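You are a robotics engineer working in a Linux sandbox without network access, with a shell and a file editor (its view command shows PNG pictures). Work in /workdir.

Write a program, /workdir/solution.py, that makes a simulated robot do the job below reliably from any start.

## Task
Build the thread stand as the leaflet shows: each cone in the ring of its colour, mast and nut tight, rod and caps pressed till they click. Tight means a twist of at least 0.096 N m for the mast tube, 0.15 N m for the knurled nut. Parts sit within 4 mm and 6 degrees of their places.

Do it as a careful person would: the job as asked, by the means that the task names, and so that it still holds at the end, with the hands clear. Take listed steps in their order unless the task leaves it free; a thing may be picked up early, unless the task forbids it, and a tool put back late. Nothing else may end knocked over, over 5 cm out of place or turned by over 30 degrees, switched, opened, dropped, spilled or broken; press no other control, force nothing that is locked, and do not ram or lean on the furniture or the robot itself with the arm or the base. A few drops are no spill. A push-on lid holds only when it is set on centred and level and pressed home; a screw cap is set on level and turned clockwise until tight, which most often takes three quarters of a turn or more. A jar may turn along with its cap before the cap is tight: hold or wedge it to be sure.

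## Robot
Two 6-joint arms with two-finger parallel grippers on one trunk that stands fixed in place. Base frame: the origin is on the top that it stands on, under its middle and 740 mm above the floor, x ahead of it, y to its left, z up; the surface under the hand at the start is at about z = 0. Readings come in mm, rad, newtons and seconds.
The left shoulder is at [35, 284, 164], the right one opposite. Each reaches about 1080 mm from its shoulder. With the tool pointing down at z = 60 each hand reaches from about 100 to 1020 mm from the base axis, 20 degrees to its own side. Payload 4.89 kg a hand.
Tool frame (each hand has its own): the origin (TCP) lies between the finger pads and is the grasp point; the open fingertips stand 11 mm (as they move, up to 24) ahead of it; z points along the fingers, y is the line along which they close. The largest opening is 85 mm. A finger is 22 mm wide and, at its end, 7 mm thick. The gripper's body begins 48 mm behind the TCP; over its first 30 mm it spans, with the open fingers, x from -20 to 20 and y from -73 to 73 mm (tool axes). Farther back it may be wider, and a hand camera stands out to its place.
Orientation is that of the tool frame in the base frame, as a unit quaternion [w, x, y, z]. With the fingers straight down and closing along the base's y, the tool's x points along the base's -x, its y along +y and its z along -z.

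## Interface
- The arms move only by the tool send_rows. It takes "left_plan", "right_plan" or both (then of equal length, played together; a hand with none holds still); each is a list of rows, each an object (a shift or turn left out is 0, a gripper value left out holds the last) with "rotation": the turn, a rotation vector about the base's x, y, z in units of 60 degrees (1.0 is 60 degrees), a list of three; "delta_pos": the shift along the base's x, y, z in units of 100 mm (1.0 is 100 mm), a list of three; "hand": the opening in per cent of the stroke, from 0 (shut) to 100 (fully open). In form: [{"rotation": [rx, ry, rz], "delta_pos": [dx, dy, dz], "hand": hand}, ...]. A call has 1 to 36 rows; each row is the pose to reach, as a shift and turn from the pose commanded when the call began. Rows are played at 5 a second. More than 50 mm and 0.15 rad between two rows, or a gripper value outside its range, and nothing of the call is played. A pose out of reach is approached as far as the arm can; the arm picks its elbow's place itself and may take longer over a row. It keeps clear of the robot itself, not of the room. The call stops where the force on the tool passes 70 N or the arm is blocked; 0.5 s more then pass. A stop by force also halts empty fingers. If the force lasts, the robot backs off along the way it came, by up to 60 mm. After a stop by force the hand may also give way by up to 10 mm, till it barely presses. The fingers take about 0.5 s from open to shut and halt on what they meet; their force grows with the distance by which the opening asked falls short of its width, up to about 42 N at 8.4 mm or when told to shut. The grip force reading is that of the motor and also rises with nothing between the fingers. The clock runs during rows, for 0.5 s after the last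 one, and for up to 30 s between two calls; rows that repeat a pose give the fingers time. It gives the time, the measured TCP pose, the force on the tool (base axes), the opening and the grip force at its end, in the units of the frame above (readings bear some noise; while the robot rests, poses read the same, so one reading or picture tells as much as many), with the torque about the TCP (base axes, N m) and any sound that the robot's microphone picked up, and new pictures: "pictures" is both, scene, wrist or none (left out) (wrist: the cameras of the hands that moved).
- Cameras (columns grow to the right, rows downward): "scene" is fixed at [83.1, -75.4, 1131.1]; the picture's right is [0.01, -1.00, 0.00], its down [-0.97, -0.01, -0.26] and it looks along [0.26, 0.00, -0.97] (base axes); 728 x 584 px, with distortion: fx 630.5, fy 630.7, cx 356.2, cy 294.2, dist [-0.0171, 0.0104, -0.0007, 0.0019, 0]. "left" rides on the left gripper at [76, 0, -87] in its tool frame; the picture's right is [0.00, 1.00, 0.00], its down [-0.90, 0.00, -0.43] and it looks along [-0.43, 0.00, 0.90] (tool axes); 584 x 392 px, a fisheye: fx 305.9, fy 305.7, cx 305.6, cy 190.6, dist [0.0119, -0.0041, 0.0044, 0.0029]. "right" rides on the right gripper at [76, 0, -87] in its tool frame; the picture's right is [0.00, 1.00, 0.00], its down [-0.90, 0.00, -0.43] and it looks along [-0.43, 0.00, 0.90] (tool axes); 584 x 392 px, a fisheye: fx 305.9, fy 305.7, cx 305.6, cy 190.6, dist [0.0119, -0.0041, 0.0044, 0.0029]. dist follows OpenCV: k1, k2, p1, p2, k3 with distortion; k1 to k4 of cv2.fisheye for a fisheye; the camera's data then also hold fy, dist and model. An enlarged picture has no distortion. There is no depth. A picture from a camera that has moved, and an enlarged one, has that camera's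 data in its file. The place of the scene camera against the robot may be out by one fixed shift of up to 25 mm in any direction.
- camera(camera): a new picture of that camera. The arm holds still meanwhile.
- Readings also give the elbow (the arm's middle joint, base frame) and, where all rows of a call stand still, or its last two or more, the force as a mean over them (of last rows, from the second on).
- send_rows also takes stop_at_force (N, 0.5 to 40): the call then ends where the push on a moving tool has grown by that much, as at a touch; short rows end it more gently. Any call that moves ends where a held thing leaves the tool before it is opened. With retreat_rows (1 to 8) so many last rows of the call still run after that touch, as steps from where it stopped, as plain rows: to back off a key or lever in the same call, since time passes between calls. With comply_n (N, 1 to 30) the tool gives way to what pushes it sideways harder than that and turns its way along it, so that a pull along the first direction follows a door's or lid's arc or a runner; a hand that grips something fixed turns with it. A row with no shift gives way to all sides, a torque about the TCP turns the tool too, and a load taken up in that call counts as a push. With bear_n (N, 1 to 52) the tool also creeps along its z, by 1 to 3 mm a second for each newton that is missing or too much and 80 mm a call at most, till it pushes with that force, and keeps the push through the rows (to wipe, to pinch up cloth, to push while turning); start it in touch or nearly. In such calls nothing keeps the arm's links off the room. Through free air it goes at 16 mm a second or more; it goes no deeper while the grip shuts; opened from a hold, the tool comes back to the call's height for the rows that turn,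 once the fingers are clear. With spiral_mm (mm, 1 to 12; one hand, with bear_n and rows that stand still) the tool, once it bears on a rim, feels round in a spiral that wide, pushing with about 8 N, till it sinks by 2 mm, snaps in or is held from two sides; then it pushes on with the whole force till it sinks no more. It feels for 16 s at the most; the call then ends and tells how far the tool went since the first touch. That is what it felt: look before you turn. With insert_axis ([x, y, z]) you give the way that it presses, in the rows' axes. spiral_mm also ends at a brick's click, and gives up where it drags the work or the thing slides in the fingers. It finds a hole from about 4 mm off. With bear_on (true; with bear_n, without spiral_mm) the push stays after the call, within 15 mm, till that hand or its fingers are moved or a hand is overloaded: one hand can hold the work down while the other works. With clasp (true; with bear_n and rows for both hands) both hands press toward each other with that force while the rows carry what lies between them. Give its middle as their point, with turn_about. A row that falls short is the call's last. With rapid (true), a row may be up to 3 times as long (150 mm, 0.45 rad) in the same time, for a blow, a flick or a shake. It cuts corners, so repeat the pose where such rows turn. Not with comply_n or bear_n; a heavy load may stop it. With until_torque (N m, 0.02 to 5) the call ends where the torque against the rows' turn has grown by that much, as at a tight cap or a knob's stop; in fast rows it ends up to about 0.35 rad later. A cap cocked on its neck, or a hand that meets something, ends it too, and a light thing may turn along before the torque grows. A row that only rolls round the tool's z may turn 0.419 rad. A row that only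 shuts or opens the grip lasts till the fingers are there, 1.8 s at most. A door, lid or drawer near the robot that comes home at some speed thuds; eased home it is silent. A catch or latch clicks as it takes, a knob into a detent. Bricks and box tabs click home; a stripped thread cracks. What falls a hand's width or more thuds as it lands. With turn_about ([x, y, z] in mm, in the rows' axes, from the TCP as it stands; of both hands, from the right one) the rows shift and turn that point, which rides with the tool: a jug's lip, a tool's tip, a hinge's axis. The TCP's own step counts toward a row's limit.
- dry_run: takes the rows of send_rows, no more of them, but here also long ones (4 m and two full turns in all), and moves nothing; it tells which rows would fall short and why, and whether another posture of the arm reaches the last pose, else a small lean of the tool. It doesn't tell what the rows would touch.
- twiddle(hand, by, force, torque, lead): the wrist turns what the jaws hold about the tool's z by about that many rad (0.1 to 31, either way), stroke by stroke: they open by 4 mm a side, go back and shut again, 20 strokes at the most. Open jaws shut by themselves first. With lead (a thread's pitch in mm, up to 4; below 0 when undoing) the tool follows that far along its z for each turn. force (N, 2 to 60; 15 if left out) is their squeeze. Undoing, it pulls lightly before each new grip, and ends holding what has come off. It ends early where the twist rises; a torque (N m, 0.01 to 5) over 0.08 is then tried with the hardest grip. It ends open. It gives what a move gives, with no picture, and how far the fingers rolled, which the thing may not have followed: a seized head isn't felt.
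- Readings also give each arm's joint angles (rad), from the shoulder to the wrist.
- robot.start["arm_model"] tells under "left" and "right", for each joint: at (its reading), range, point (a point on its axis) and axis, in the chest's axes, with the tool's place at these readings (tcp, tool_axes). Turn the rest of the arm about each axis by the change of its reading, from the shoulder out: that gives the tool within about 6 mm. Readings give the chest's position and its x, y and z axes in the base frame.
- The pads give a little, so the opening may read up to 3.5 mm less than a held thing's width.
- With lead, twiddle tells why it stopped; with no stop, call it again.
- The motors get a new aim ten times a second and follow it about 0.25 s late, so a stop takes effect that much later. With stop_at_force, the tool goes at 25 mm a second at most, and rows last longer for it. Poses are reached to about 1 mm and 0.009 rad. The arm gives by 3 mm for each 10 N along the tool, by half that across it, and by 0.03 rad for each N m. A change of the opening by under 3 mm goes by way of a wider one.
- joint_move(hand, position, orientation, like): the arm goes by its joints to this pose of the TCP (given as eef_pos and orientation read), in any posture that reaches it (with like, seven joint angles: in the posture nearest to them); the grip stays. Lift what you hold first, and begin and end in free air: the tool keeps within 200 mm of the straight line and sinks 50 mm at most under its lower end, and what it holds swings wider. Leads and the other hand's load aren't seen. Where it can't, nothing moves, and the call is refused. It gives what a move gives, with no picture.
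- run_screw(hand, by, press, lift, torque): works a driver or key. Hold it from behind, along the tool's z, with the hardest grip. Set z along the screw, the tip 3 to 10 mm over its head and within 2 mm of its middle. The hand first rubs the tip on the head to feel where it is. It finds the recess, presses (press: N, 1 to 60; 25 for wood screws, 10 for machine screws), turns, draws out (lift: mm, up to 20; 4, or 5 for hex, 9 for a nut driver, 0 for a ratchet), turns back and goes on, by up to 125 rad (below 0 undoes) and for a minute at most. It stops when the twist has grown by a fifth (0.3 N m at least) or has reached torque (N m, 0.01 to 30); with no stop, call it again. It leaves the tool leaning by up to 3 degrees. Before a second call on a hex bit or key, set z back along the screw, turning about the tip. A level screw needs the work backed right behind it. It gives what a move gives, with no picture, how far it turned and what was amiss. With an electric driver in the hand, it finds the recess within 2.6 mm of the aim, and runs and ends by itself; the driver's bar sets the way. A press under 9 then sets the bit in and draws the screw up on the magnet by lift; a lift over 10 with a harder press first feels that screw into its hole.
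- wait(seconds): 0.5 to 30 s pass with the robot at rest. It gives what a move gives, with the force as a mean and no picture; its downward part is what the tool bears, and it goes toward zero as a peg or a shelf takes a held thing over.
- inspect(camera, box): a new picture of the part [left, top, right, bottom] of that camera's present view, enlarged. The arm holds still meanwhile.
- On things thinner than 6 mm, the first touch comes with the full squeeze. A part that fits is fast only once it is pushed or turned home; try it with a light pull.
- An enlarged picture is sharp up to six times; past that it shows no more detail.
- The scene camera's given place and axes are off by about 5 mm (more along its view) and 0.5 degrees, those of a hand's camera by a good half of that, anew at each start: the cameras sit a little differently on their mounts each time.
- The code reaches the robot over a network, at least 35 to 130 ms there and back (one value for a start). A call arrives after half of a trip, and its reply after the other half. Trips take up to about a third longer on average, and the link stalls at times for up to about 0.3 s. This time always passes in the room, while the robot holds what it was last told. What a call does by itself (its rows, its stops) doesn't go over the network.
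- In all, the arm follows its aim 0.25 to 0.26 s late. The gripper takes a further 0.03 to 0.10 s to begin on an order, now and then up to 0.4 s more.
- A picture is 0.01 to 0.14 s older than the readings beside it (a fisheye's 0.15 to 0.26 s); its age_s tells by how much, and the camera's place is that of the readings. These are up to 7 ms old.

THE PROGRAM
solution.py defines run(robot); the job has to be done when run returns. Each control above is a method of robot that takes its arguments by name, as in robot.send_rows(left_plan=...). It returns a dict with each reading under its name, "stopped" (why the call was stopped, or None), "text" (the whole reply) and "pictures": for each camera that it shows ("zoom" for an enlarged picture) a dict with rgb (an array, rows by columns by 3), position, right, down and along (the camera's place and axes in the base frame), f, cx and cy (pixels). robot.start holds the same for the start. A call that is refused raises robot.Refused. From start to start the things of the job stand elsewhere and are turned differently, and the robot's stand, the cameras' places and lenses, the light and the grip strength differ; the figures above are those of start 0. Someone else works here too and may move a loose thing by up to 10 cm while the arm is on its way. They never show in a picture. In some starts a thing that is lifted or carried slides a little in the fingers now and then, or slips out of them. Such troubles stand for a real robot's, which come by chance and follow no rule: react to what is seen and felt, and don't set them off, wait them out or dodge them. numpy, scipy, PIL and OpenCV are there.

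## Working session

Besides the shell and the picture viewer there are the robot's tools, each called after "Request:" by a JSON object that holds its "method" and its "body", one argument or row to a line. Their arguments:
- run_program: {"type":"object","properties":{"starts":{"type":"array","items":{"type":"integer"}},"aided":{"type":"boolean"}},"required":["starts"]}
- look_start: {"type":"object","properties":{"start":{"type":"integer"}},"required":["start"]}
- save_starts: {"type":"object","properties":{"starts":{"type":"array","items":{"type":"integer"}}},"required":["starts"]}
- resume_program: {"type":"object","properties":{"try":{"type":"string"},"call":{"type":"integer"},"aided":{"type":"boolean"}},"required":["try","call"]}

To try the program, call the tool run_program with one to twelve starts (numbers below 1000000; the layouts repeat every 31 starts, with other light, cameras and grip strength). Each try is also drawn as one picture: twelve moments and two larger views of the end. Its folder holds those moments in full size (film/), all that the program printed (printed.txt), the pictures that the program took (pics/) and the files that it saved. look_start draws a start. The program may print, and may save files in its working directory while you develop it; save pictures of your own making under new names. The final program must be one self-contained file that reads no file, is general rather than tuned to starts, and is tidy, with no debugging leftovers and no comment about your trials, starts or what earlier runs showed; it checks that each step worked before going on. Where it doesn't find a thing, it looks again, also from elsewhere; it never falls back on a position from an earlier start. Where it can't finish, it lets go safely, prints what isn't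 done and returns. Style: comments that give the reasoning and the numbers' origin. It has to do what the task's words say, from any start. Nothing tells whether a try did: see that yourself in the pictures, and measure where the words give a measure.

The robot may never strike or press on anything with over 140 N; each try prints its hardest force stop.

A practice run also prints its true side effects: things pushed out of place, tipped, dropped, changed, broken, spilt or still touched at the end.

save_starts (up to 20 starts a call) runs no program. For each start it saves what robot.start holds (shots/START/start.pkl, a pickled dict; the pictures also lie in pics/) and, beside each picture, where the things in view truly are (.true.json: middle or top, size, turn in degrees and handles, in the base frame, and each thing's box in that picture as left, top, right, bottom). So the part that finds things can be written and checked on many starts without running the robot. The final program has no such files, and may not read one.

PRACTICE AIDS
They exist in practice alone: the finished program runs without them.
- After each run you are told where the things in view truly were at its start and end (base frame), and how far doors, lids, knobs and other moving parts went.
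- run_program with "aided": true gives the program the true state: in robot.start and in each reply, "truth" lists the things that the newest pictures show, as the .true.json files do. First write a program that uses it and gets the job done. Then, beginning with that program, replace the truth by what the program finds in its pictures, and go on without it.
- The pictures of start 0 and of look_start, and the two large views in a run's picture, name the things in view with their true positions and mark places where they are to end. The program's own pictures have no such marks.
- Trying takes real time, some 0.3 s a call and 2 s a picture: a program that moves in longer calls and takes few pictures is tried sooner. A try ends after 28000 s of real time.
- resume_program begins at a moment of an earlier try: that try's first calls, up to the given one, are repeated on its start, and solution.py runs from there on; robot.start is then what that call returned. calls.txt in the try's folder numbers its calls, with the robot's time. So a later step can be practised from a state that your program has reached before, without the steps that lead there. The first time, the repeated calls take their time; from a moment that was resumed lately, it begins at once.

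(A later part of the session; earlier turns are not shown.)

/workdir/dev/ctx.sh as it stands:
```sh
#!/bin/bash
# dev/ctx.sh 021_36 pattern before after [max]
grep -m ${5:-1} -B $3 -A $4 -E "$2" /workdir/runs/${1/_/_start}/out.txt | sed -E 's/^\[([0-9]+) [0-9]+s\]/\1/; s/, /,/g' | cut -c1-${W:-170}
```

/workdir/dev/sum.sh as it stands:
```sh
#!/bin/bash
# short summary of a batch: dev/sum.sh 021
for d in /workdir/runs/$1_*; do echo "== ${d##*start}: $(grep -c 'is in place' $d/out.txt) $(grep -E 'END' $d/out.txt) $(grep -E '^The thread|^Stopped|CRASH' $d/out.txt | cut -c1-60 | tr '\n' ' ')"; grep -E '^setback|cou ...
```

Request:
{"method": "run_program", "body": {
  "starts": [168,173,175,176,178,180,181,183,184,185,157,165]
}}

```text
start 168: the program ran to its end; ended at 1526 s after 954 calls; force stops 0; side effects: none; picture: runs/030_start168/film.png
truly, at the start (base frame, mm): thread stand base middle [401.0, 42.0, 71.0], turned -84.0 degrees; felt pad middle [373.0, 338.0, 14.0], turned -167.0 degrees; cone holder middle [345.0, -343.0, 27.0], turned 141.0 degrees; thread cone middle [494.0, 517.0, 50.0], turned -122.0 degrees; felt pad middle [601.0, 343.0, 6.0], turned -45.0 degrees; cone holder middle [300.0, -232.0, 27.0], turned -8.0 degrees; thread cone middle [484.0, 199.0, 58.0], turned 146.0 degrees; felt pad middle [187.0, 253.0, 6.0], turned -97.0 degrees; cone holder middle [174.0, -178.0, 19.0], turned -146.0 degrees; thread cone middle [283.0, 484.0, 55.0], turned 92.0 degrees; felt pad middle [192.0, 469.0, 6.0], turned 43.0 degrees; cone holder middle [276.0, -352.0, 27.0], turned -11.0 degrees; thread cone middle [112.0, 108.0, 50.0], turned 24.0 degrees; thread guide middle [447.0, -188.0, 16.0], turned 90.0 degrees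; spool cap middle [165.0, -26.0, 9.0], turned -123.0 degrees; spool cap middle [369.0, -417.0, 14.0], turned -81.0 degrees
truly, at the end (base frame, mm): thread stand base middle [401.0, 42.0, 71.0], turned -84.0 degrees; felt pad middle [348.0, 85.0, 22.0], turned 152.0 degrees; cone holder middle [348.0, 85.0, 47.0], turned 171.0 degrees; thread cone middle [444.0, 95.0, 78.0], turned -143.0 degrees; felt pad middle [443.0, 95.0, 22.0], turned -69.0 degrees; cone holder middle [453.0, -1.0, 47.0], turned -9.0 degrees; thread cone middle [453.0, -1.0, 78.0], turned 121.0 degrees; felt pad middle [358.0, -11.0, 22.0], turned -109.0 degrees; cone holder middle [357.0, -11.0, 47.0], turned -144.0 degrees; thread cone middle [349.0, 84.0, 78.0], turned 24.0 degrees; felt pad middle [453.0, -1.0, 22.0], turned -44.0 degrees; thread cone middle [359.0, -11.0, 78.0], turned 25.0 degrees; thread guide middle [401.0, 43.0, 245.0], turned 95.0 degrees; spool cap middle [348.0, 85.0, 138.0], turned -130.0 degrees; spool cap middle [443.0, 95.0, 138.0], turned -1.0 degrees; spool cap middle [453.0, -1.0, 138.0], turned -114.0 degrees

start 173: the program ran to its end; ended at 1565 s after 1028 calls; force stops 0; side effects: none; picture: runs/030_start173/film.png
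truly, at the start (base frame, mm): thread stand base middle [376.0, 46.0, 71.0], turned -95.0 degrees; felt pad middle [443.0, 524.0, 6.0], turned -19.0 degrees; cone holder middle [156.0, -243.0, 19.0], turned 84.0 degrees; thread cone middle [574.0, 395.0, 23.0], turned 82.0 degrees; felt pad middle [313.0, 234.0, 14.0], turned 157.0 degrees; cone holder middle [134.0, -41.0, 19.0], turned 145.0 degrees; thread cone middle [421.0, 248.0, 58.0], turned 171.0 degrees; felt pad middle [369.0, 378.0, 14.0], turned 53.0 degrees; cone holder middle [213.0, -328.0, 25.0], turned -59.0 degrees; thread cone middle [168.0, 322.0, 50.0], turned -170.0 degrees; felt pad middle [272.0, 526.0, 6.0], turned 121.0 degrees; cone holder middle [346.0, -332.0, 27.0], turned 136.0 degrees; thread cone middle [213.0, 94.0, 50.0], turned -21.0 degrees; thread guide middle [426.0, -171.0, 16.0], turned -102.0 degrees; spool cap middle [312.0, -118.0, 17.0], turned -59.0 degrees; spool cap middle [263.0, -190.0, 17.0], turned -82.0 degrees
truly, at the end (base frame, mm): thread stand base middle [376.0, 46.0, 71.0], turned -95.0 degrees; felt pad middle [420.0, -6.0, 22.0], turned -85.0 degrees; cone holder middle [332.0, 97.0, 47.0], turned 86.0 degrees; thread cone middle [428.0, 89.0, 78.0], turned -55.0 degrees; felt pad middle [332.0, 97.0, 22.0], turned 135.0 degrees; cone holder middle [419.0, -7.0, 47.0], turned 174.0 degrees; thread cone middle [419.0, -6.0, 78.0], turned 156.0 degrees; felt pad middle [428.0, 89.0, 22.0], turned 30.0 degrees; cone holder middle [325.0, 2.0, 47.0], turned 176.0 degrees; thread cone middle [332.0, 97.0, 78.0], turned 143.0 degrees; felt pad middle [324.0, 2.0, 22.0], turned -3.0 degrees; cone holder middle [428.0, 90.0, 47.0], turned 159.0 degrees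; thread cone middle [324.0, 2.0, 78.0], turned 22.0 degrees; thread guide middle [376.0, 45.0, 245.0], turned -94.0 degrees; spool cap middle [324.0, 2.0, 138.0], turned -42.0 degrees; spool cap middle [420.0, -6.0, 138.0], turned -72.0 degrees

start 175: the program ran to its end; ended at 1613 s after 1011 calls; force stops 0; side effects: none; picture: runs/030_start175/film.png
truly, at the start (base frame, mm): thread stand base middle [368.0, -176.0, 71.0], turned -91.0 degrees; felt pad middle [160.0, 174.0, 6.0], turned 63.0 degrees; cone holder middle [174.0, -148.0, 19.0], turned 49.0 degrees; thread cone middle [374.0, 60.0, 58.0], turned -130.0 degrees; felt pad middle [161.0, -27.0, 6.0], turned 151.0 degrees; cone holder middle [382.0, -662.0, 19.0], turned 142.0 degrees; thread cone middle [439.0, 347.0, 50.0], turned -85.0 degrees; felt pad middle [452.0, 189.0, 14.0], turned 97.0 degrees; cone holder middle [243.0, -603.0, 27.0], turned 6.0 degrees; thread cone middle [612.0, 219.0, 50.0], turned -86.0 degrees; felt pad middle [483.0, -33.0, 12.0], turned 12.0 degrees; cone holder middle [326.0, -584.0, 27.0], turned 140.0 degrees; thread cone middle [460.0, 87.0, 58.0], turned -87.0 degrees; thread guide middle [447.0, -388.0, 16.0], turned 90.0 degrees; spool cap middle [142.0, -542.0, 9.0], turned -103.0 degrees; spool cap middle [108.0, -225.0, 9.0], turned -141.0 degrees
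truly, at the end (base frame, mm): thread stand base middle [368.0, -175.0, 71.0], turned -91.0 degrees; felt pad middle [414.0, -225.0, 22.0], turned 50.0 degrees; cone holder middle [321.0, -126.0, 47.0], turned 29.0 degrees; thread cone middle [417.0, -129.0, 78.0], turned -143.0 degrees; felt pad middle [417.0, -128.0, 22.0], turned 104.0 degrees; thread cone middle [415.0, -224.0, 78.0], turned -144.0 degrees; felt pad middle [319.0, -222.0, 22.0], turned 49.0 degrees; thread cone middle [321.0, -126.0, 78.0], turned -131.0 degrees; felt pad middle [321.0, -126.0, 22.0], turned 0.0 degrees; thread cone middle [319.0, -222.0, 78.0], turned -161.0 degrees; thread guide middle [368.0, -176.0, 245.0], turned 91.0 degrees; spool cap middle [321.0, -127.0, 138.0], turned 24.0 degrees; spool cap middle [319.0, -223.0, 138.0], turned -164.0 degrees; spool cap middle [415.0, -224.0, 138.0], turned -9.0 degrees; spool cap middle [417.0, -128.0, 138.0], turned 14.0 degrees; mast tube middle [368.0, -175.0, 91.0], turned 148.0 degrees

start 176: the program ran to its end; ended at 1532 s after 1016 calls; force stops 0; side effects: none; picture: runs/030_start176/film.png
truly, at the start (base frame, mm): thread stand base middle [392.0, -171.0, 71.0], turned -87.0 degrees; felt pad middle [299.0, 135.0, 14.0], turned 70.0 degrees; cone holder middle [141.0, -574.0, 19.0], turned 148.0 degrees; thread cone middle [664.0, 105.0, 50.0], turned -112.0 degrees; felt pad middle [409.0, 315.0, 6.0], turned 89.0 degrees; cone holder middle [267.0, -583.0, 27.0], turned 70.0 degrees; thread cone middle [340.0, 1.0, 58.0], turned 128.0 degrees; felt pad middle [481.0, 90.0, 14.0], turned -75.0 degrees; cone holder middle [622.0, -484.0, 19.0], turned 18.0 degrees; thread cone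 middle [462.0, 196.0, 58.0], turned 31.0 degrees; felt pad middle [73.0, 161.0, 6.0], turned -128.0 degrees; cone holder middle [616.0, -641.0, 19.0], turned -61.0 degrees; thread cone middle [212.0, -198.0, 50.0], turned 143.0 degrees; thread guide middle [357.0, -371.0, 16.0], turned -91.0 degrees; spool cap middle [380.0, -695.0, 9.0], turned -102.0 degrees; spool cap middle [405.0, -489.0, 17.0], turned -30.0 degrees
truly, at the end (base frame, mm): thread stand base middle [391.0, -171.0, 71.0], turned -87.0 degrees; felt pad middle [341.0, -126.0, 22.0], turned 57.0 degrees; thread cone middle [438.0, -121.0, 78.0], turned -142.0 degrees; felt pad middle [442.0, -216.0, 22.0], turned 37.0 degrees; thread cone middle [440.0, -216.0, 78.0], turned 120.0 degrees; felt pad middle [437.0, -120.0, 22.0], turned -76.0 degrees; thread cone middle [341.0, -125.0, 78.0], turned -3.0 degrees; felt pad middle [347.0, -221.0, 22.0], turned -179.0 degrees; thread cone middle [348.0, -221.0, 78.0], turned 132.0 degrees; thread guide middle [392.0, -170.0, 245.0], turned -87.0 degrees; spool cap middle [437.0, -120.0, 138.0], turned -27.0 degrees; spool cap middle [341.0, -126.0, 138.0], turned 19.0 degrees; spool cap middle [442.0, -216.0, 138.0], turned -11.0 degrees; spool cap middle [346.0, -222.0, 138.0], turned 158.0 degrees; mast tube middle [391.0, -171.0, 91.0], turned 133.0 degrees; mast rod middle [391.0, -171.0, 202.0], turned 143.0 degrees

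start 178: the program ran to its end; ended at 1375 s after 912 calls; force stops 0; side effects: none; picture: runs/030_start178/film.png
truly, at the start (base frame, mm): thread stand base middle [239.0, 16.0, 71.0], turned -98.0 degrees; felt pad middle [332.0, 302.0, 14.0], turned 131.0 degrees; cone holder middle [375.0, -298.0, 27.0], turned -69.0 degrees; thread cone middle [529.0, 492.0, 50.0], turned 164.0 degrees; felt pad middle [560.0, 315.0, 6.0], turned 93.0 degrees; cone holder middle [392.0, -371.0, 27.0], turned 18.0 degrees; thread cone middle [404.0, 498.0, 54.0], turned 135.0 degrees; felt pad middle [264.0, 484.0, 12.0], turned -110.0 degrees; cone holder middle [594.0, -324.0, 19.0], turned -64.0 degrees; thread cone middle [124.0, 189.0, 50.0], turned 161.0 degrees; felt pad middle [251.0, 407.0, 14.0], turned 91.0 degrees; cone holder middle [185.0, -263.0, 19.0], turned -46.0 degrees; thread cone middle [407.0, -6.0, 50.0], turned 109.0 degrees; thread guide middle [447.0, -188.0, 16.0], turned 90.0 degrees; spool cap middle [206.0, -196.0, 13.0], turned -120.0 degrees; spool cap middle [285.0, -314.0, 17.0], turned -124.0 degrees
truly, at the end (base frame, mm): thread stand base middle [238.0, 16.0, 71.0], turned -98.0 degrees; felt pad middle [197.0, 70.0, 22.0], turned 89.0 degrees; cone holder middle [278.0, -39.0, 47.0], turned -23.0 degrees; thread cone middle [292.0, 58.0, 78.0], turned 134.0 degrees; felt pad middle [184.0, -25.0, 22.0], turned 43.0 degrees; cone holder middle [184.0, -25.0, 47.0], turned 66.0 degrees; thread cone middle [279.0, -39.0, 78.0], turned 41.0 degrees; felt pad middle [279.0, -38.0, 22.0], turned 144.0 degrees; thread cone middle [197.0, 70.0, 78.0], turned 164.0 degrees; felt pad middle [293.0, 57.0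, 22.0], turned 105.0 degrees; cone holder middle [293.0, 57.0, 47.0], turned -38.0 degrees; thread cone middle [185.0, -26.0, 78.0], turned 142.0 degrees; thread guide middle [238.0, 16.0, 245.0], turned 81.0 degrees; spool cap middle [184.0, -25.0, 138.0], turned -87.0 degrees; spool cap middle [279.0, -39.0, 138.0], turned -70.0 degrees; spool cap middle [293.0, 56.0, 138.0], turned 17.0 degrees

start 180: the program ran to its end; ended at 1517 s after 1018 calls; force stops 0; side effects: none; picture: runs/030_start180/film.png
truly, at the start (base frame, mm): thread stand base middle [418.0, -73.0, 71.0], turned -6.0 degrees; felt pad middle [454.0, 327.0, 14.0], turned -176.0 degrees; cone holder middle [145.0, -261.0, 19.0], turned -51.0 degrees; thread cone middle [573.0, 214.0, 50.0], turned 74.0 degrees; felt pad middle [237.0, -2.0, 6.0], turned -12.0 degrees; cone holder middle [233.0, -470.0, 27.0], turned 43.0 degrees; thread cone middle [130.0, 143.0, 50.0], turned -149.0 degrees; felt pad middle [284.0, 434.0, 6.0], turned 90.0 degrees; cone holder middle [402.0, -394.0, 27.0], turned -111.0 degrees; thread cone middle [376.0, 444.0, 50.0], turned -74.0 degrees; felt pad middle [350.0, 297.0, 14.0], turned 133.0 degrees; cone holder middle [578.0, -455.0, 19.0], turned -8.0 degrees; thread cone middle [465.0, 213.0, 58.0], turned -78.0 degrees; thread guide middle [447.0, -288.0, 16.0], turned 90.0 degrees; spool cap middle [337.0, -352.0, 17.0], turned 56.0 degrees; spool cap middle [216.0, -276.0, 15.0], turned 177.0 degrees
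truly, at the end (base frame, mm): thread stand base middle [417.0, -73.0, 71.0], turned -6.0 degrees; felt pad middle [460.0, -127.0, 22.0], turned 129.0 degrees; thread cone middle [376.0, -19.0, 78.0], turned 36.0 degrees; felt pad middle [375.0, -20.0, 22.0], turned -26.0 degrees; thread cone middle [470.0, -31.0, 78.0], turned -116.0 degrees; felt pad middle [364.0, -115.0, 22.0], turned -59.0 degrees; cone holder middle [365.0, -115.0, 47.0], turned -66.0 degrees; thread cone middle [365.0, -115.0, 78.0], turned 174.0 degrees; felt pad middle [470.0, -31.0, 22.0], turned 115.0 degrees; cone holder middle [470.0, -31.0, 47.0], turned 25.0 degrees; thread cone middle [460.0, -126.0, 78.0], turned -109.0 degrees; thread guide middle [418.0, -73.0, 245.0], turned 83.0 degrees; spool cap middle [365.0, -116.0, 138.0], turned 95.0 degrees; spool cap middle [460.0, -126.0, 138.0], turned -163.0 degrees; spool cap middle [375.0, -20.0, 138.0], turned 95.0 degrees; spool cap middle [470.0, -31.0, 138.0], turned -16.0 degrees

start 181: the program ran to its end; ended at 1600 s after 1114 calls; force stops 0; side effects: none; picture: runs/030_start181/film.png
truly, at the start (base frame, mm): thread stand base middle [384.0, 13.0, 71.0], turned -97.0 degrees; felt pad middle [414.0, 535.0, 6.0], turned -5.0 degrees; cone holder middle [555.0, -415.0, 19.0], turned -110.0 degrees; thread cone middle [386.0, 360.0, 58.0], turned 12.0 degrees; felt pad middle [348.0, 185.0, 14.0], turned 72.0 degrees; cone holder middle [147.0, -279.0, 19.0], turned -163.0 degrees; thread cone middle [282.0, 383.0, 58.0], turned -26.0 degrees; felt pad middle [266.0, 481.0, 11.0], turned 161.0 degrees; cone holder middle [556.0, -278.0, 19.0], turned -162.0 degrees; thread cone middle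 [212.0, 176.0, 54.0], turned -161.0 degrees; felt pad middle [159.0, 61.0, 6.0], turned -146.0 degrees; cone holder middle [306.0, -162.0, 27.0], turned -151.0 degrees; thread cone middle [434.0, 241.0, 58.0], turned -160.0 degrees; thread guide middle [409.0, -215.0, 16.0], turned 1.0 degrees; spool cap middle [292.0, -290.0, 17.0], turned 82.0 degrees; spool cap middle [230.0, -34.0, 9.0], turned 165.0 degrees
truly, at the end (base frame, mm): thread stand base middle [354.0, 11.0, 71.0], turned -98.0 degrees; felt pad middle [408.0, 52.0, 22.0], turned -69.0 degrees; thread cone middle [408.0, 53.0, 78.0], turned -10.0 degrees; felt pad middle [314.0, 65.0, 22.0], turned 45.0 degrees; cone holder middle [407.0, 52.0, 47.0], turned -143.0 degrees; thread cone middle [395.0, -43.0, 78.0], turned -88.0 degrees; felt pad middle [395.0, -43.0, 22.0], turned 67.0 degrees; cone holder middle [395.0, -43.0, 47.0], turned -98.0 degrees; thread cone middle [312.0, 66.0, 78.0], turned 170.0 degrees; felt pad middle [300.0, -30.0, 22.0], turned -135.0 degrees; cone holder middle [301.0, -30.0, 47.0], turned -128.0 degrees; thread cone middle [300.0, -31.0, 78.0], turned -170.0 degrees; thread guide middle [354.0, 11.0, 245.0], turned -9.0 degrees; spool cap middle [395.0, -43.0, 138.0], turned 108.0 degrees; spool cap middle [300.0, -30.0, 138.0], turned 172.0 degrees; spool cap middle [408.0, 52.0, 138.0], turned -36.0 degrees

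start 183: the program ran to its end; ended at 1732 s after 1108 calls; force stops 0; side effects: none; picture: runs/030_start183/film.png
truly, at the start (base frame, mm): thread stand base middle [268.0, 190.0, 71.0], turned -90.0 degrees; felt pad middle [356.0, 698.0, 6.0], turned -25.0 degrees; cone holder middle [422.0, 150.0, 19.0], turned 52.0 degrees; thread cone middle [299.0, 446.0, 58.0], turned 155.0 degrees; felt pad middle [355.0, 363.0, 14.0], turned 21.0 degrees; cone holder middle [203.0, -177.0, 27.0], turned -1.0 degrees; thread cone middle [188.0, 538.0, 58.0], turned -124.0 degrees; felt pad middle [204.0, 443.0, 14.0], turned -2.0 degrees; cone holder middle [365.0, -116.0, 27.0], turned -90.0 degrees; thread cone middle [233.0, 638.0, 54.0], turned -110.0 degrees; felt pad middle [113.0, 247.0, 6.0], turned 3.0 degrees; cone holder middle [450.0, -285.0, 19.0], turned -87.0 degrees; thread cone middle [425.0, 277.0, 50.0], turned 19.0 degrees; thread guide middle [383.0, -7.0, 16.0], turned 92.0 degrees; spool cap middle [93.0, -134.0, 9.0], turned 103.0 degrees; spool cap middle [274.0, -287.0, 9.0], turned -158.0 degrees
truly, at the end (base frame, mm): thread stand base middle [268.0, 190.0, 71.0], turned -89.0 degrees; felt pad middle [220.0, 238.0, 22.0], turned -117.0 degrees; cone holder middle [317.0, 143.0, 47.0], turned 32.0 degrees; thread cone middle [317.0, 238.0, 78.0], turned 151.0 degrees; felt pad middle [315.0, 239.0, 22.0], turned -37.0 degrees; cone holder middle [219.0, 237.0, 47.0], turned 150.0 degrees; thread cone middle [317.0, 143.0, 78.0], turned 129.0 degrees; felt pad middle [316.0, 142.0, 22.0], turned 73.0 degrees; cone holder middle [220.0, 141.0, 47.0], turned 46.0 degrees; thread cone middle [221.0, 237.0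, 78.0], turned 155.0 degrees; felt pad middle [221.0, 141.0, 22.0], turned -12.0 degrees; cone holder middle [316.0, 238.0, 47.0], turned -149.0 degrees; thread cone middle [221.0, 140.0, 78.0], turned 20.0 degrees; thread guide middle [268.0, 190.0, 245.0], turned 92.0 degrees; spool cap middle [221.0, 141.0, 138.0], turned 87.0 degrees; spool cap middle [317.0, 142.0, 138.0], turned -78.0 degrees

start 184: the program ran to its end; ended at 1447 s after 933 calls; force stops 0; side effects: none; picture: runs/030_start184/film.png
truly, at the start (base frame, mm): thread stand base middle [331.0, 38.0, 71.0], turned -93.0 degrees; felt pad middle [186.0, 407.0, 14.0], turned 130.0 degrees; cone holder middle [481.0, -455.0, 19.0], turned -120.0 degrees; thread cone middle [600.0, 321.0, 50.0], turned 173.0 degrees; felt pad middle [160.0, 134.0, 6.0], turned 96.0 degrees; cone holder middle [225.0, -179.0, 27.0], turned 152.0 degrees; thread cone middle [415.0, 320.0, 58.0], turned 90.0 degrees; felt pad middle [403.0, 416.0, 14.0], turned -124.0 degrees; cone holder middle [64.0, -218.0, 19.0], turned 179.0 degrees; thread cone middle [257.0, 196.0, 58.0], turned -73.0 degrees; felt pad middle [211.0, 289.0, 14.0], turned 7.0 degrees; cone holder middle [210.0, -404.0, 27.0], turned 54.0 degrees; thread cone middle [115.0, 240.0, 50.0], turned -84.0 degrees; thread guide middle [397.0, -188.0, 16.0], turned 90.0 degrees; spool cap middle [296.0, -163.0, 17.0], turned 1.0 degrees; spool cap middle [372.0, -315.0, 17.0], turned 2.0 degrees
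truly, at the end (base frame, mm): thread stand base middle [331.0, 38.0, 71.0], turned -93.0 degrees; felt pad middle [382.0, 83.0, 22.0], turned 105.0 degrees; thread cone middle [382.0, 83.0, 78.0], turned 145.0 degrees; felt pad middle [286.0, 88.0, 22.0], turned 96.0 degrees; thread cone middle [377.0, -13.0, 78.0], turned 56.0 degrees; felt pad middle [376.0, -12.0, 22.0], turned -180.0 degrees; cone holder middle [382.0, 84.0, 47.0], turned 159.0 degrees; thread cone middle [285.0, 87.0, 78.0], turned -89.0 degrees; felt pad middle [281.0, -8.0, 22.0], turned -43.0 degrees; thread cone middle [281.0, -6.0, 78.0], turned -109.0 degrees; thread guide middle [331.0, 39.0, 245.0], turned 87.0 degrees; spool cap middle [281.0, -8.0, 138.0], turned 13.0 degrees; spool cap middle [377.0, -12.0, 138.0], turned 14.0 degrees; spool cap middle [286.0, 88.0, 138.0], turned 58.0 degrees; spool cap middle [382.0, 84.0, 138.0], turned -126.0 degrees; mast tube middle [331.0, 38.0, 91.0], turned 144.0 degrees

start 185: the program ran to its end; ended at 1610 s after 1027 calls; force stops 0; side effects: none; picture: runs/030_start185/film.png
truly, at the start (base frame, mm): thread stand base middle [367.0, 142.0, 71.0], turned -97.0 degrees; felt pad middle [602.0, 525.0, 6.0], turned -172.0 degrees; cone holder middle [90.0, -166.0, 19.0], turned 11.0 degrees; thread cone middle [501.0, 446.0, 58.0], turned -14.0 degrees; felt pad middle [196.0, 129.0, 6.0], turned 141.0 degrees; cone holder middle [305.0, -25.0, 27.0], turned 160.0 degrees; thread cone middle [182.0, 606.0, 50.0], turned 32.0 degrees; felt pad middle [280.0, 578.0, 11.0], turned 174.0 degrees; cone holder middle [629.0, -117.0, 19.0], turned 99.0 degrees; thread cone middle [262.0, 381.0, 58.0],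 turned -14.0 degrees; felt pad middle [381.0, 378.0, 14.0], turned -45.0 degrees; cone holder middle [166.0, -284.0, 19.0], turned 107.0 degrees; thread cone middle [404.0, 522.0, 58.0], turned 169.0 degrees; thread guide middle [454.0, -43.0, 16.0], turned 7.0 degrees; spool cap middle [175.0, -13.0, 9.0], turned -74.0 degrees; spool cap middle [278.0, -199.0, 17.0], turned 137.0 degrees
truly, at the end (base frame, mm): thread stand base middle [367.0, 142.0, 71.0], turned -98.0 degrees; felt pad middle [422.0, 183.0, 22.0], turned 150.0 degrees; thread cone middle [421.0, 183.0, 78.0], turned -51.0 degrees; felt pad middle [313.0, 101.0, 22.0], turned 154.0 degrees; cone holder middle [314.0, 100.0, 47.0], turned 157.0 degrees; thread cone middle [410.0, 87.0, 78.0], turned -96.0 degrees; felt pad middle [408.0, 88.0, 22.0], turned 79.0 degrees; cone holder middle [408.0, 88.0, 47.0], turned 114.0 degrees; thread cone middle [325.0, 195.0, 78.0], turned -57.0 degrees; felt pad middle [326.0, 196.0, 22.0], turned -84.0 degrees; thread cone middle [314.0, 100.0, 78.0], turned 93.0 degrees; thread guide middle [367.0, 142.0, 245.0], turned -9.0 degrees; spool cap middle [313.0, 101.0, 138.0], turned -53.0 degrees; spool cap middle [421.0, 183.0, 138.0], turned 164.0 degrees; spool cap middle [326.0, 196.0, 138.0], turned -136.0 degrees; spool cap middle [408.0, 88.0, 138.0], turned 6.0 degrees

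start 157: the program ran to its end; ended at 1547 s after 1243 calls; force stops 0; side effects: none; picture: runs/030_start157/film.png
truly, at the start (base frame, mm): thread stand base middle [402.0, 148.0, 71.0], turned -80.0 degrees; felt pad middle [343.0, 326.0, 14.0], turned 168.0 degrees; cone holder middle [612.0, -202.0, 19.0], turned -126.0 degrees; thread cone middle [345.0, 421.0, 58.0], turned -68.0 degrees; felt pad middle [215.0, 168.0, 6.0], turned -173.0 degrees; cone holder middle [278.0, -200.0, 27.0], turned -45.0 degrees; thread cone middle [551.0, 524.0, 50.0], turned -135.0 degrees; felt pad middle [194.0, 328.0, 14.0], turned -79.0 degrees; cone holder middle [395.0, -179.0, 27.0], turned -150.0 degrees; thread cone middle [312.0, 511.0, 58.0], turned -25.0 degrees; felt pad middle [454.0, 329.0, 14.0], turned -12.0 degrees; cone holder middle [262.0, -6.0, 25.0], turned -148.0 degrees; thread cone middle [228.0, 244.0, 54.0], turned 87.0 degrees; thread guide middle [447.0, -41.0, 16.0], turned -10.0 degrees; spool cap middle [276.0, -285.0, 17.0], turned -143.0 degrees; spool cap middle [336.0, -49.0, 17.0], turned -171.0 degrees
truly, at the end (base frame, mm): thread stand base middle [402.0, 148.0, 71.0], turned -80.0 degrees; felt pad middle [441.0, 204.0, 22.0], turned 165.0 degrees; cone holder middle [346.0, 187.0, 47.0], turned -80.0 degrees; thread cone middle [441.0, 204.0, 78.0], turned -89.0 degrees; felt pad middle [363.0, 92.0, 22.0], turned -174.0 degrees; thread cone middle [458.0, 109.0, 78.0], turned -178.0 degrees; felt pad middle [458.0, 108.0, 22.0], turned -117.0 degrees; thread cone middle [346.0, 187.0, 78.0], turned -91.0 degrees; felt pad middle [347.0, 186.0, 22.0], turned -60.0 degrees; cone holder middle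 [363.0, 93.0, 47.0], turned -156.0 degrees; thread cone middle [363.0, 92.0, 78.0], turned 76.0 degrees; thread guide middle [447.0, -41.0, 16.0], turned -10.0 degrees; spool cap middle [458.0, 109.0, 138.0], turned -102.0 degrees; spool cap middle [363.0, 92.0, 138.0], turned -161.0 degrees; spool cap middle [441.0, 203.0, 138.0], turned -48.0 degrees; spool cap middle [347.0, 187.0, 138.0], turned -171.0 degrees

start 165: the program ran to its end; ended at 1587 s after 1029 calls; force stops 0; side effects: none; picture: runs/030_start165/film.png
truly, at the start (base frame, mm): thread stand base middle [427.0, -160.0, 71.0], turned -91.0 degrees; felt pad middle [278.0, 123.0, 14.0], turned -8.0 degrees; cone holder middle [350.0, -679.0, 19.0], turned 13.0 degrees; thread cone middle [380.0, 25.0, 58.0], turned -172.0 degrees; felt pad middle [265.0, -104.0, 6.0], turned 112.0 degrees; cone holder middle [147.0, -282.0, 19.0], turned -178.0 degrees; thread cone middle [325.0, 351.0, 50.0], turned -163.0 degrees; felt pad middle [381.0, 129.0, 14.0], turned -152.0 degrees; cone holder middle [540.0, -676.0, 19.0], turned 176.0 degrees; thread cone middle [273.0, 325.0, 23.0], turned 23.0 degrees; felt pad middle [563.0, 168.0, 6.0], turned -158.0 degrees; cone holder middle [289.0, -216.0, 19.0], turned -16.0 degrees; thread cone middle [121.0, 41.0, 23.0], turned 84.0 degrees; thread guide middle [384.0, -355.0, 16.0], turned -76.0 degrees; spool cap middle [182.0, -222.0, 9.0], turned -175.0 degrees; spool cap middle [416.0, -571.0, 17.0], turned -146.0 degrees
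truly, at the end (base frame, mm): thread stand base middle [426.0, -160.0, 71.0], turned -91.0 degrees; felt pad middle [377.0, -207.0, 22.0], turned -32.0 degrees; thread cone middle [476.0, -113.0, 78.0], turned 171.0 degrees; felt pad middle [380.0, -112.0, 22.0], turned 92.0 degrees; thread cone middle [473.0, -210.0, 78.0], turned 140.0 degrees; felt pad middle [475.0, -114.0, 22.0], turned 176.0 degrees; thread cone middle [379.0, -111.0, 78.0], turned -47.0 degrees; felt pad middle [473.0, -209.0, 22.0], turned 169.0 degrees; cone holder middle [377.0, -207.0, 47.0], turned -15.0 degrees; thread cone middle [378.0, -207.0, 78.0], turned 151.0 degrees; thread guide middle [426.0, -161.0, 245.0], turned -93.0 degrees; spool cap middle [377.0, -207.0, 138.0], turned 169.0 degrees; spool cap middle [473.0, -209.0, 138.0], turned -85.0 degrees; spool cap middle [476.0, -113.0, 138.0], turned 7.0 degrees; spool cap middle [380.0, -111.0, 138.0], turned 129.0 degrees; mast tube middle [426.0, -160.0, 91.0], turned 142.0 degrees
```

```bash
cd /workdir; dev/sum.sh 030 | cut -c1-260
```

```text
== 157: 17 [1243 1547s] END wall 2602 cpu 173 Stopped: nine attempts failed. Not in place: rod, guide, nut 
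9 rod does not go on its pin|
== 165: 20 [1029 1587s] END wall 2747 cpu 236 The thread stand is built. 
[872 1256s] STOPPED send_rows stopped in row 6 (right hand): the held |rod slipped out of the fingers|[974 1365s] STOPPED send_rows stopped in row 7 (left hand): the held t|nut slipped out of the fingers|
== 168: 20 [954 1526s] END wall 2630 cpu 190 The thread stand is built. 
[895 1277s] STOPPED send_rows stopped in row 2 (left hand): the held t|nut slipped out of the fingers|
== 173: 20 [1028 1565s] END wall 2746 cpu 215 The thread stand is built. 
[425 643s] STOPPED send_rows stopped in row 7 (right hand): the held t|holder slipped out of the fingers|red cone has moved between two pictures|
== 175: 20 [1011 1613s] END wall 2683 cpu 185 The thread stand is built. 
[956 1387s] STOPPED send_rows stopped in row 7 (right hand): the held |nut slipped out of the fingers|
== 176: 20 [1016 1532s] END wall 2659 cpu 189 The thread stand is built. 

== 178: 20 [912 1375s] END wall 2538 cpu 150 The thread stand is built. 
[443 656s] STOPPED send_rows stopped in row 2 (right hand): the held t|holder slipped out of the fingers|
== 180: 20 [1018 1517s] END wall 2626 cpu 170 The thread stand is built. 
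fingers shut to 32 mm, not on the holder|
== 181: 20 [1114 1600s] END wall 2690 cpu 188 The thread stand is built. 
right pictures of the base disagree|cap is no longer where it was|
== 183: 20 [1108 1732s] END wall 2904 cpu 242 The thread stand is built. 
fingers shut to 48 mm, not on the pad|[234 440s] STOPPED send_rows stopped in row 2 (left hand): the held th|pad slipped out of the fingers|pad is no longer where it was|[462 732s] STOPPED send_rows stopped in row 7 (right hand): the held t|holder slipped out 
== 184: 20 [933 1447s] END wall 2476 cpu 168 The thread stand is built. 

== 185: 20 [1027 1610s] END wall 2661 cpu 157 The thread stand is built. 
```

```bash
cd /workdir; W=150 dev/ctx.sh 030_157 "close_on rod" 8 40 1; grep -E "close_on mast|inspect_seat mast|twiddle \{" runs/030_start157/out.txt | cut -c1-150
```

```text
800 inspect_seat cap[348,187,139] t0 m0.92 m0.92 d[0.2,0.0,0.7] yaw-0.1 
cap is in place
800 plan_grasp rod right c4 lean1 open26 direct=True 
805 take_in guide[448,-38,14] t0 m0.83; rod[468,-194,69] t0 m0.81 
805 plan_grasp rod right c1 lean0 open26 direct=True 
810 pin_down rod[468,-195,71] t0 m0.88 d[-0.9,-0.7,2.2] 
810 plan_grasp rod right c0 lean0 open26 direct=True 
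814 line F8 free short[0.2,-0.2,0.5] F[-0.3,-0.1,0.0] 
816 close_on rod w5.5 off[0.1,-0.2,-0.4] F[-0.3,0.6,-0.1] 
825 measure_hold m0.70 foot[-88.9,-2.8,55.5] d[-89.1,-2.8,-67.8] axis[51.2,1.3] 
826 fit_base 1v s0.99 d[-0.4,-0.2,-0.1] 
830 measure_hold m0.81 foot[-88.9,-3.0,56.2] d[0.0,-0.1,0.7] axis[51.3,1.4] 
831 fit_base 1v s0.00 d[0.0,0.0,-0.8] 
836 fit_base 1v s0.97 d[-0.5,0.3,-0.6] 
840 measure_hold m0.79 foot[-88.8,-3.0,57.0] d[0.1,0.0,0.8] axis[51.2,1.3] 
841 fit_base 1v s0.00 d[1.2,-0.6,-0.2] 
842 measure_pin place 4 d[0.0,0.0,0.0] 
846 line F4 free short[-0.4,0.6,-0.3] F[-0.3,0.0,-0.5] foot z154.0 w5.5 
846 peck rod False foot-top[3.0,3.4,-12.2] 
851 measure_hold m0.75 foot[-88.7,-1.4,57.6] d[0.1,1.5,0.6] axis[51.1,0.6] 
852 fit_base 1v s0.00 d[0.4,0.0,-0.2] 
856 fit_base 1v s0.98 d[0.3,0.1,-0.1] 
861 measure_hold m0.76 foot[-87.5,-2.4,60.2] d[1.2,-1.0,2.6] axis[50.4,1.0] 
862 fit_base 1v s0.00 d[0.3,-0.1,-0.1] 
863 measure_pin place 4 d[0.0,0.0,0.0] 
867 line F4 free short[0.2,0.4,-0.4] F[0.0,0.7,-0.7] foot z153.8 w5.5 
867 peck rod False foot-top[3.8,3.1,-12.3] 
873 measure_hold m0.75 foot[-89.6,-3.3,56.9] d[-2.1,-0.9,-3.3] axis[51.4,1.5] 
874 fit_base 1v s0.00 d[0.1,-0.0,-0.1] 
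878 fit_base 1v s0.97 d[-0.2,-0.1,-0.0] 
882 measure_hold m0.83 foot[-89.1,-3.0,58.4] d[0.5,0.2,1.6] axis[51.1,1.4] 
883 fit_base 1v s0.00 d[0.0,0.2,-0.1] 
884 measure_pin place 4 d[0.0,0.0,0.0] 
888 line F4 free short[0.1,-0.2,0.9] F[-1.1,-0.6,-1.4] foot z155.0 w5.5 
888 peck rod False foot-top[3.6,2.6,-11.0] 
setback: the rod does not go on its pin
894 measure_hold m0.79 foot[-88.8,-3.0,58.8] d[0.3,0.1,0.4] axis[50.9,1.3] 
895 fit_base 1v s0.00 d[0.0,0.0,-0.1] 
899 fit_base 1v s0.97 d[-0.4,-0.0,0.0] 
903 measure_hold m0.77 foot[-87.9,-2.1,59.6] d[0.9,0.9,0.7] axis[50.6,0.9] 
904 fit_base 1v s0.00 d[0.6,-0.1,-0.1] 
905 measure_pin place 4 d[0.0,0.0,0.0] 
910 line F4 free short[-0.1,0.2,0.2] F[-0.5,-0.5,0.0] foot z154.3 w5.5 
910 peck rod False foot-top[3.5,2.9,-11.8] 
915 measure_hold m0.79 foot[-87.2,-2.0,60.8] d[0.7,0.0,1.3] axis[50.3,0.9] 
916 fit_base 1v s0.00 d[0.3,0.1,-0.1] 
920 fit_base 1v s0.97 d[0.3,0.1,0.0] 
925 measure_hold m0.78 foot[-90.9,-2.9,54.1] d[-3.7,-0.9,-6.7] axis[52.3,1.4] 
926 fit_base 1v s0.00 d[0.3,0.1,-0.1] 
[125 190s] close_on mast w17.1 off[-0.8, 0.2, -0.3] F[0.3, 0.0, -0.1] 
[147 253s] twiddle {'fingers rolled': 12.566, 'strokes': 5} z 168.3 M [0.0, -0.01, 0.01]
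[148 309s] twiddle {'fingers rolled': 12.025, 'strokes': 6} z 166.3 M [0.03, -0.01, -0.02]
[149 320s] twiddle {'fingers rolled': 0.017, 'strokes': 2} z 166.4 M [0.05, 0.01, 0.0]
[155 326s] inspect_seat mast[403, 148, 92] t0 m0.86 m0.86 d[-0.1, -0.1, 0.1] yaw-0.2 
```

```bash
cd /workdir; wc -l dev/p/*; cat dev/build.sh; ls runs | tail -15
```

```text
   104 dev/p/p0_head.py
   214 dev/p/p1_arm.py
   205 dev/p/p2a_shapes.py
    52 dev/p/p2b_bench.py
    79 dev/p/p3a_view.py
   134 dev/p/p3b_fit.py
   232 dev/p/p4_find.py
   190 dev/p/p5_hand.py
   242 dev/p/p6_cell.py
   223 dev/p/p7a_scout.py
   308 dev/p/p7b_handler.py
   355 dev/p/p8_builder.py
   180 dev/p/p9_dev.py
  2518 total
#!/bin/bash
# usage: dev/build.sh [final]
cd /workdir
if [ "$1" = final ]; then cat dev/p/p[0-8]*.py > solution.py; else cat dev/p/p[0-9]*.py > solution.py; fi
cat dev/p/p[0-8]*.py > /tmp/lint_me.py; python3 dev/lint.py /tmp/lint_me.py | grep -v 'self in top'
029_start17
029_start28
029_start3
030_start157
030_start165
030_start168
030_start173
030_start175
030_start176
030_start178
030_start180
030_start181
030_start183
030_start184
030_start185
```

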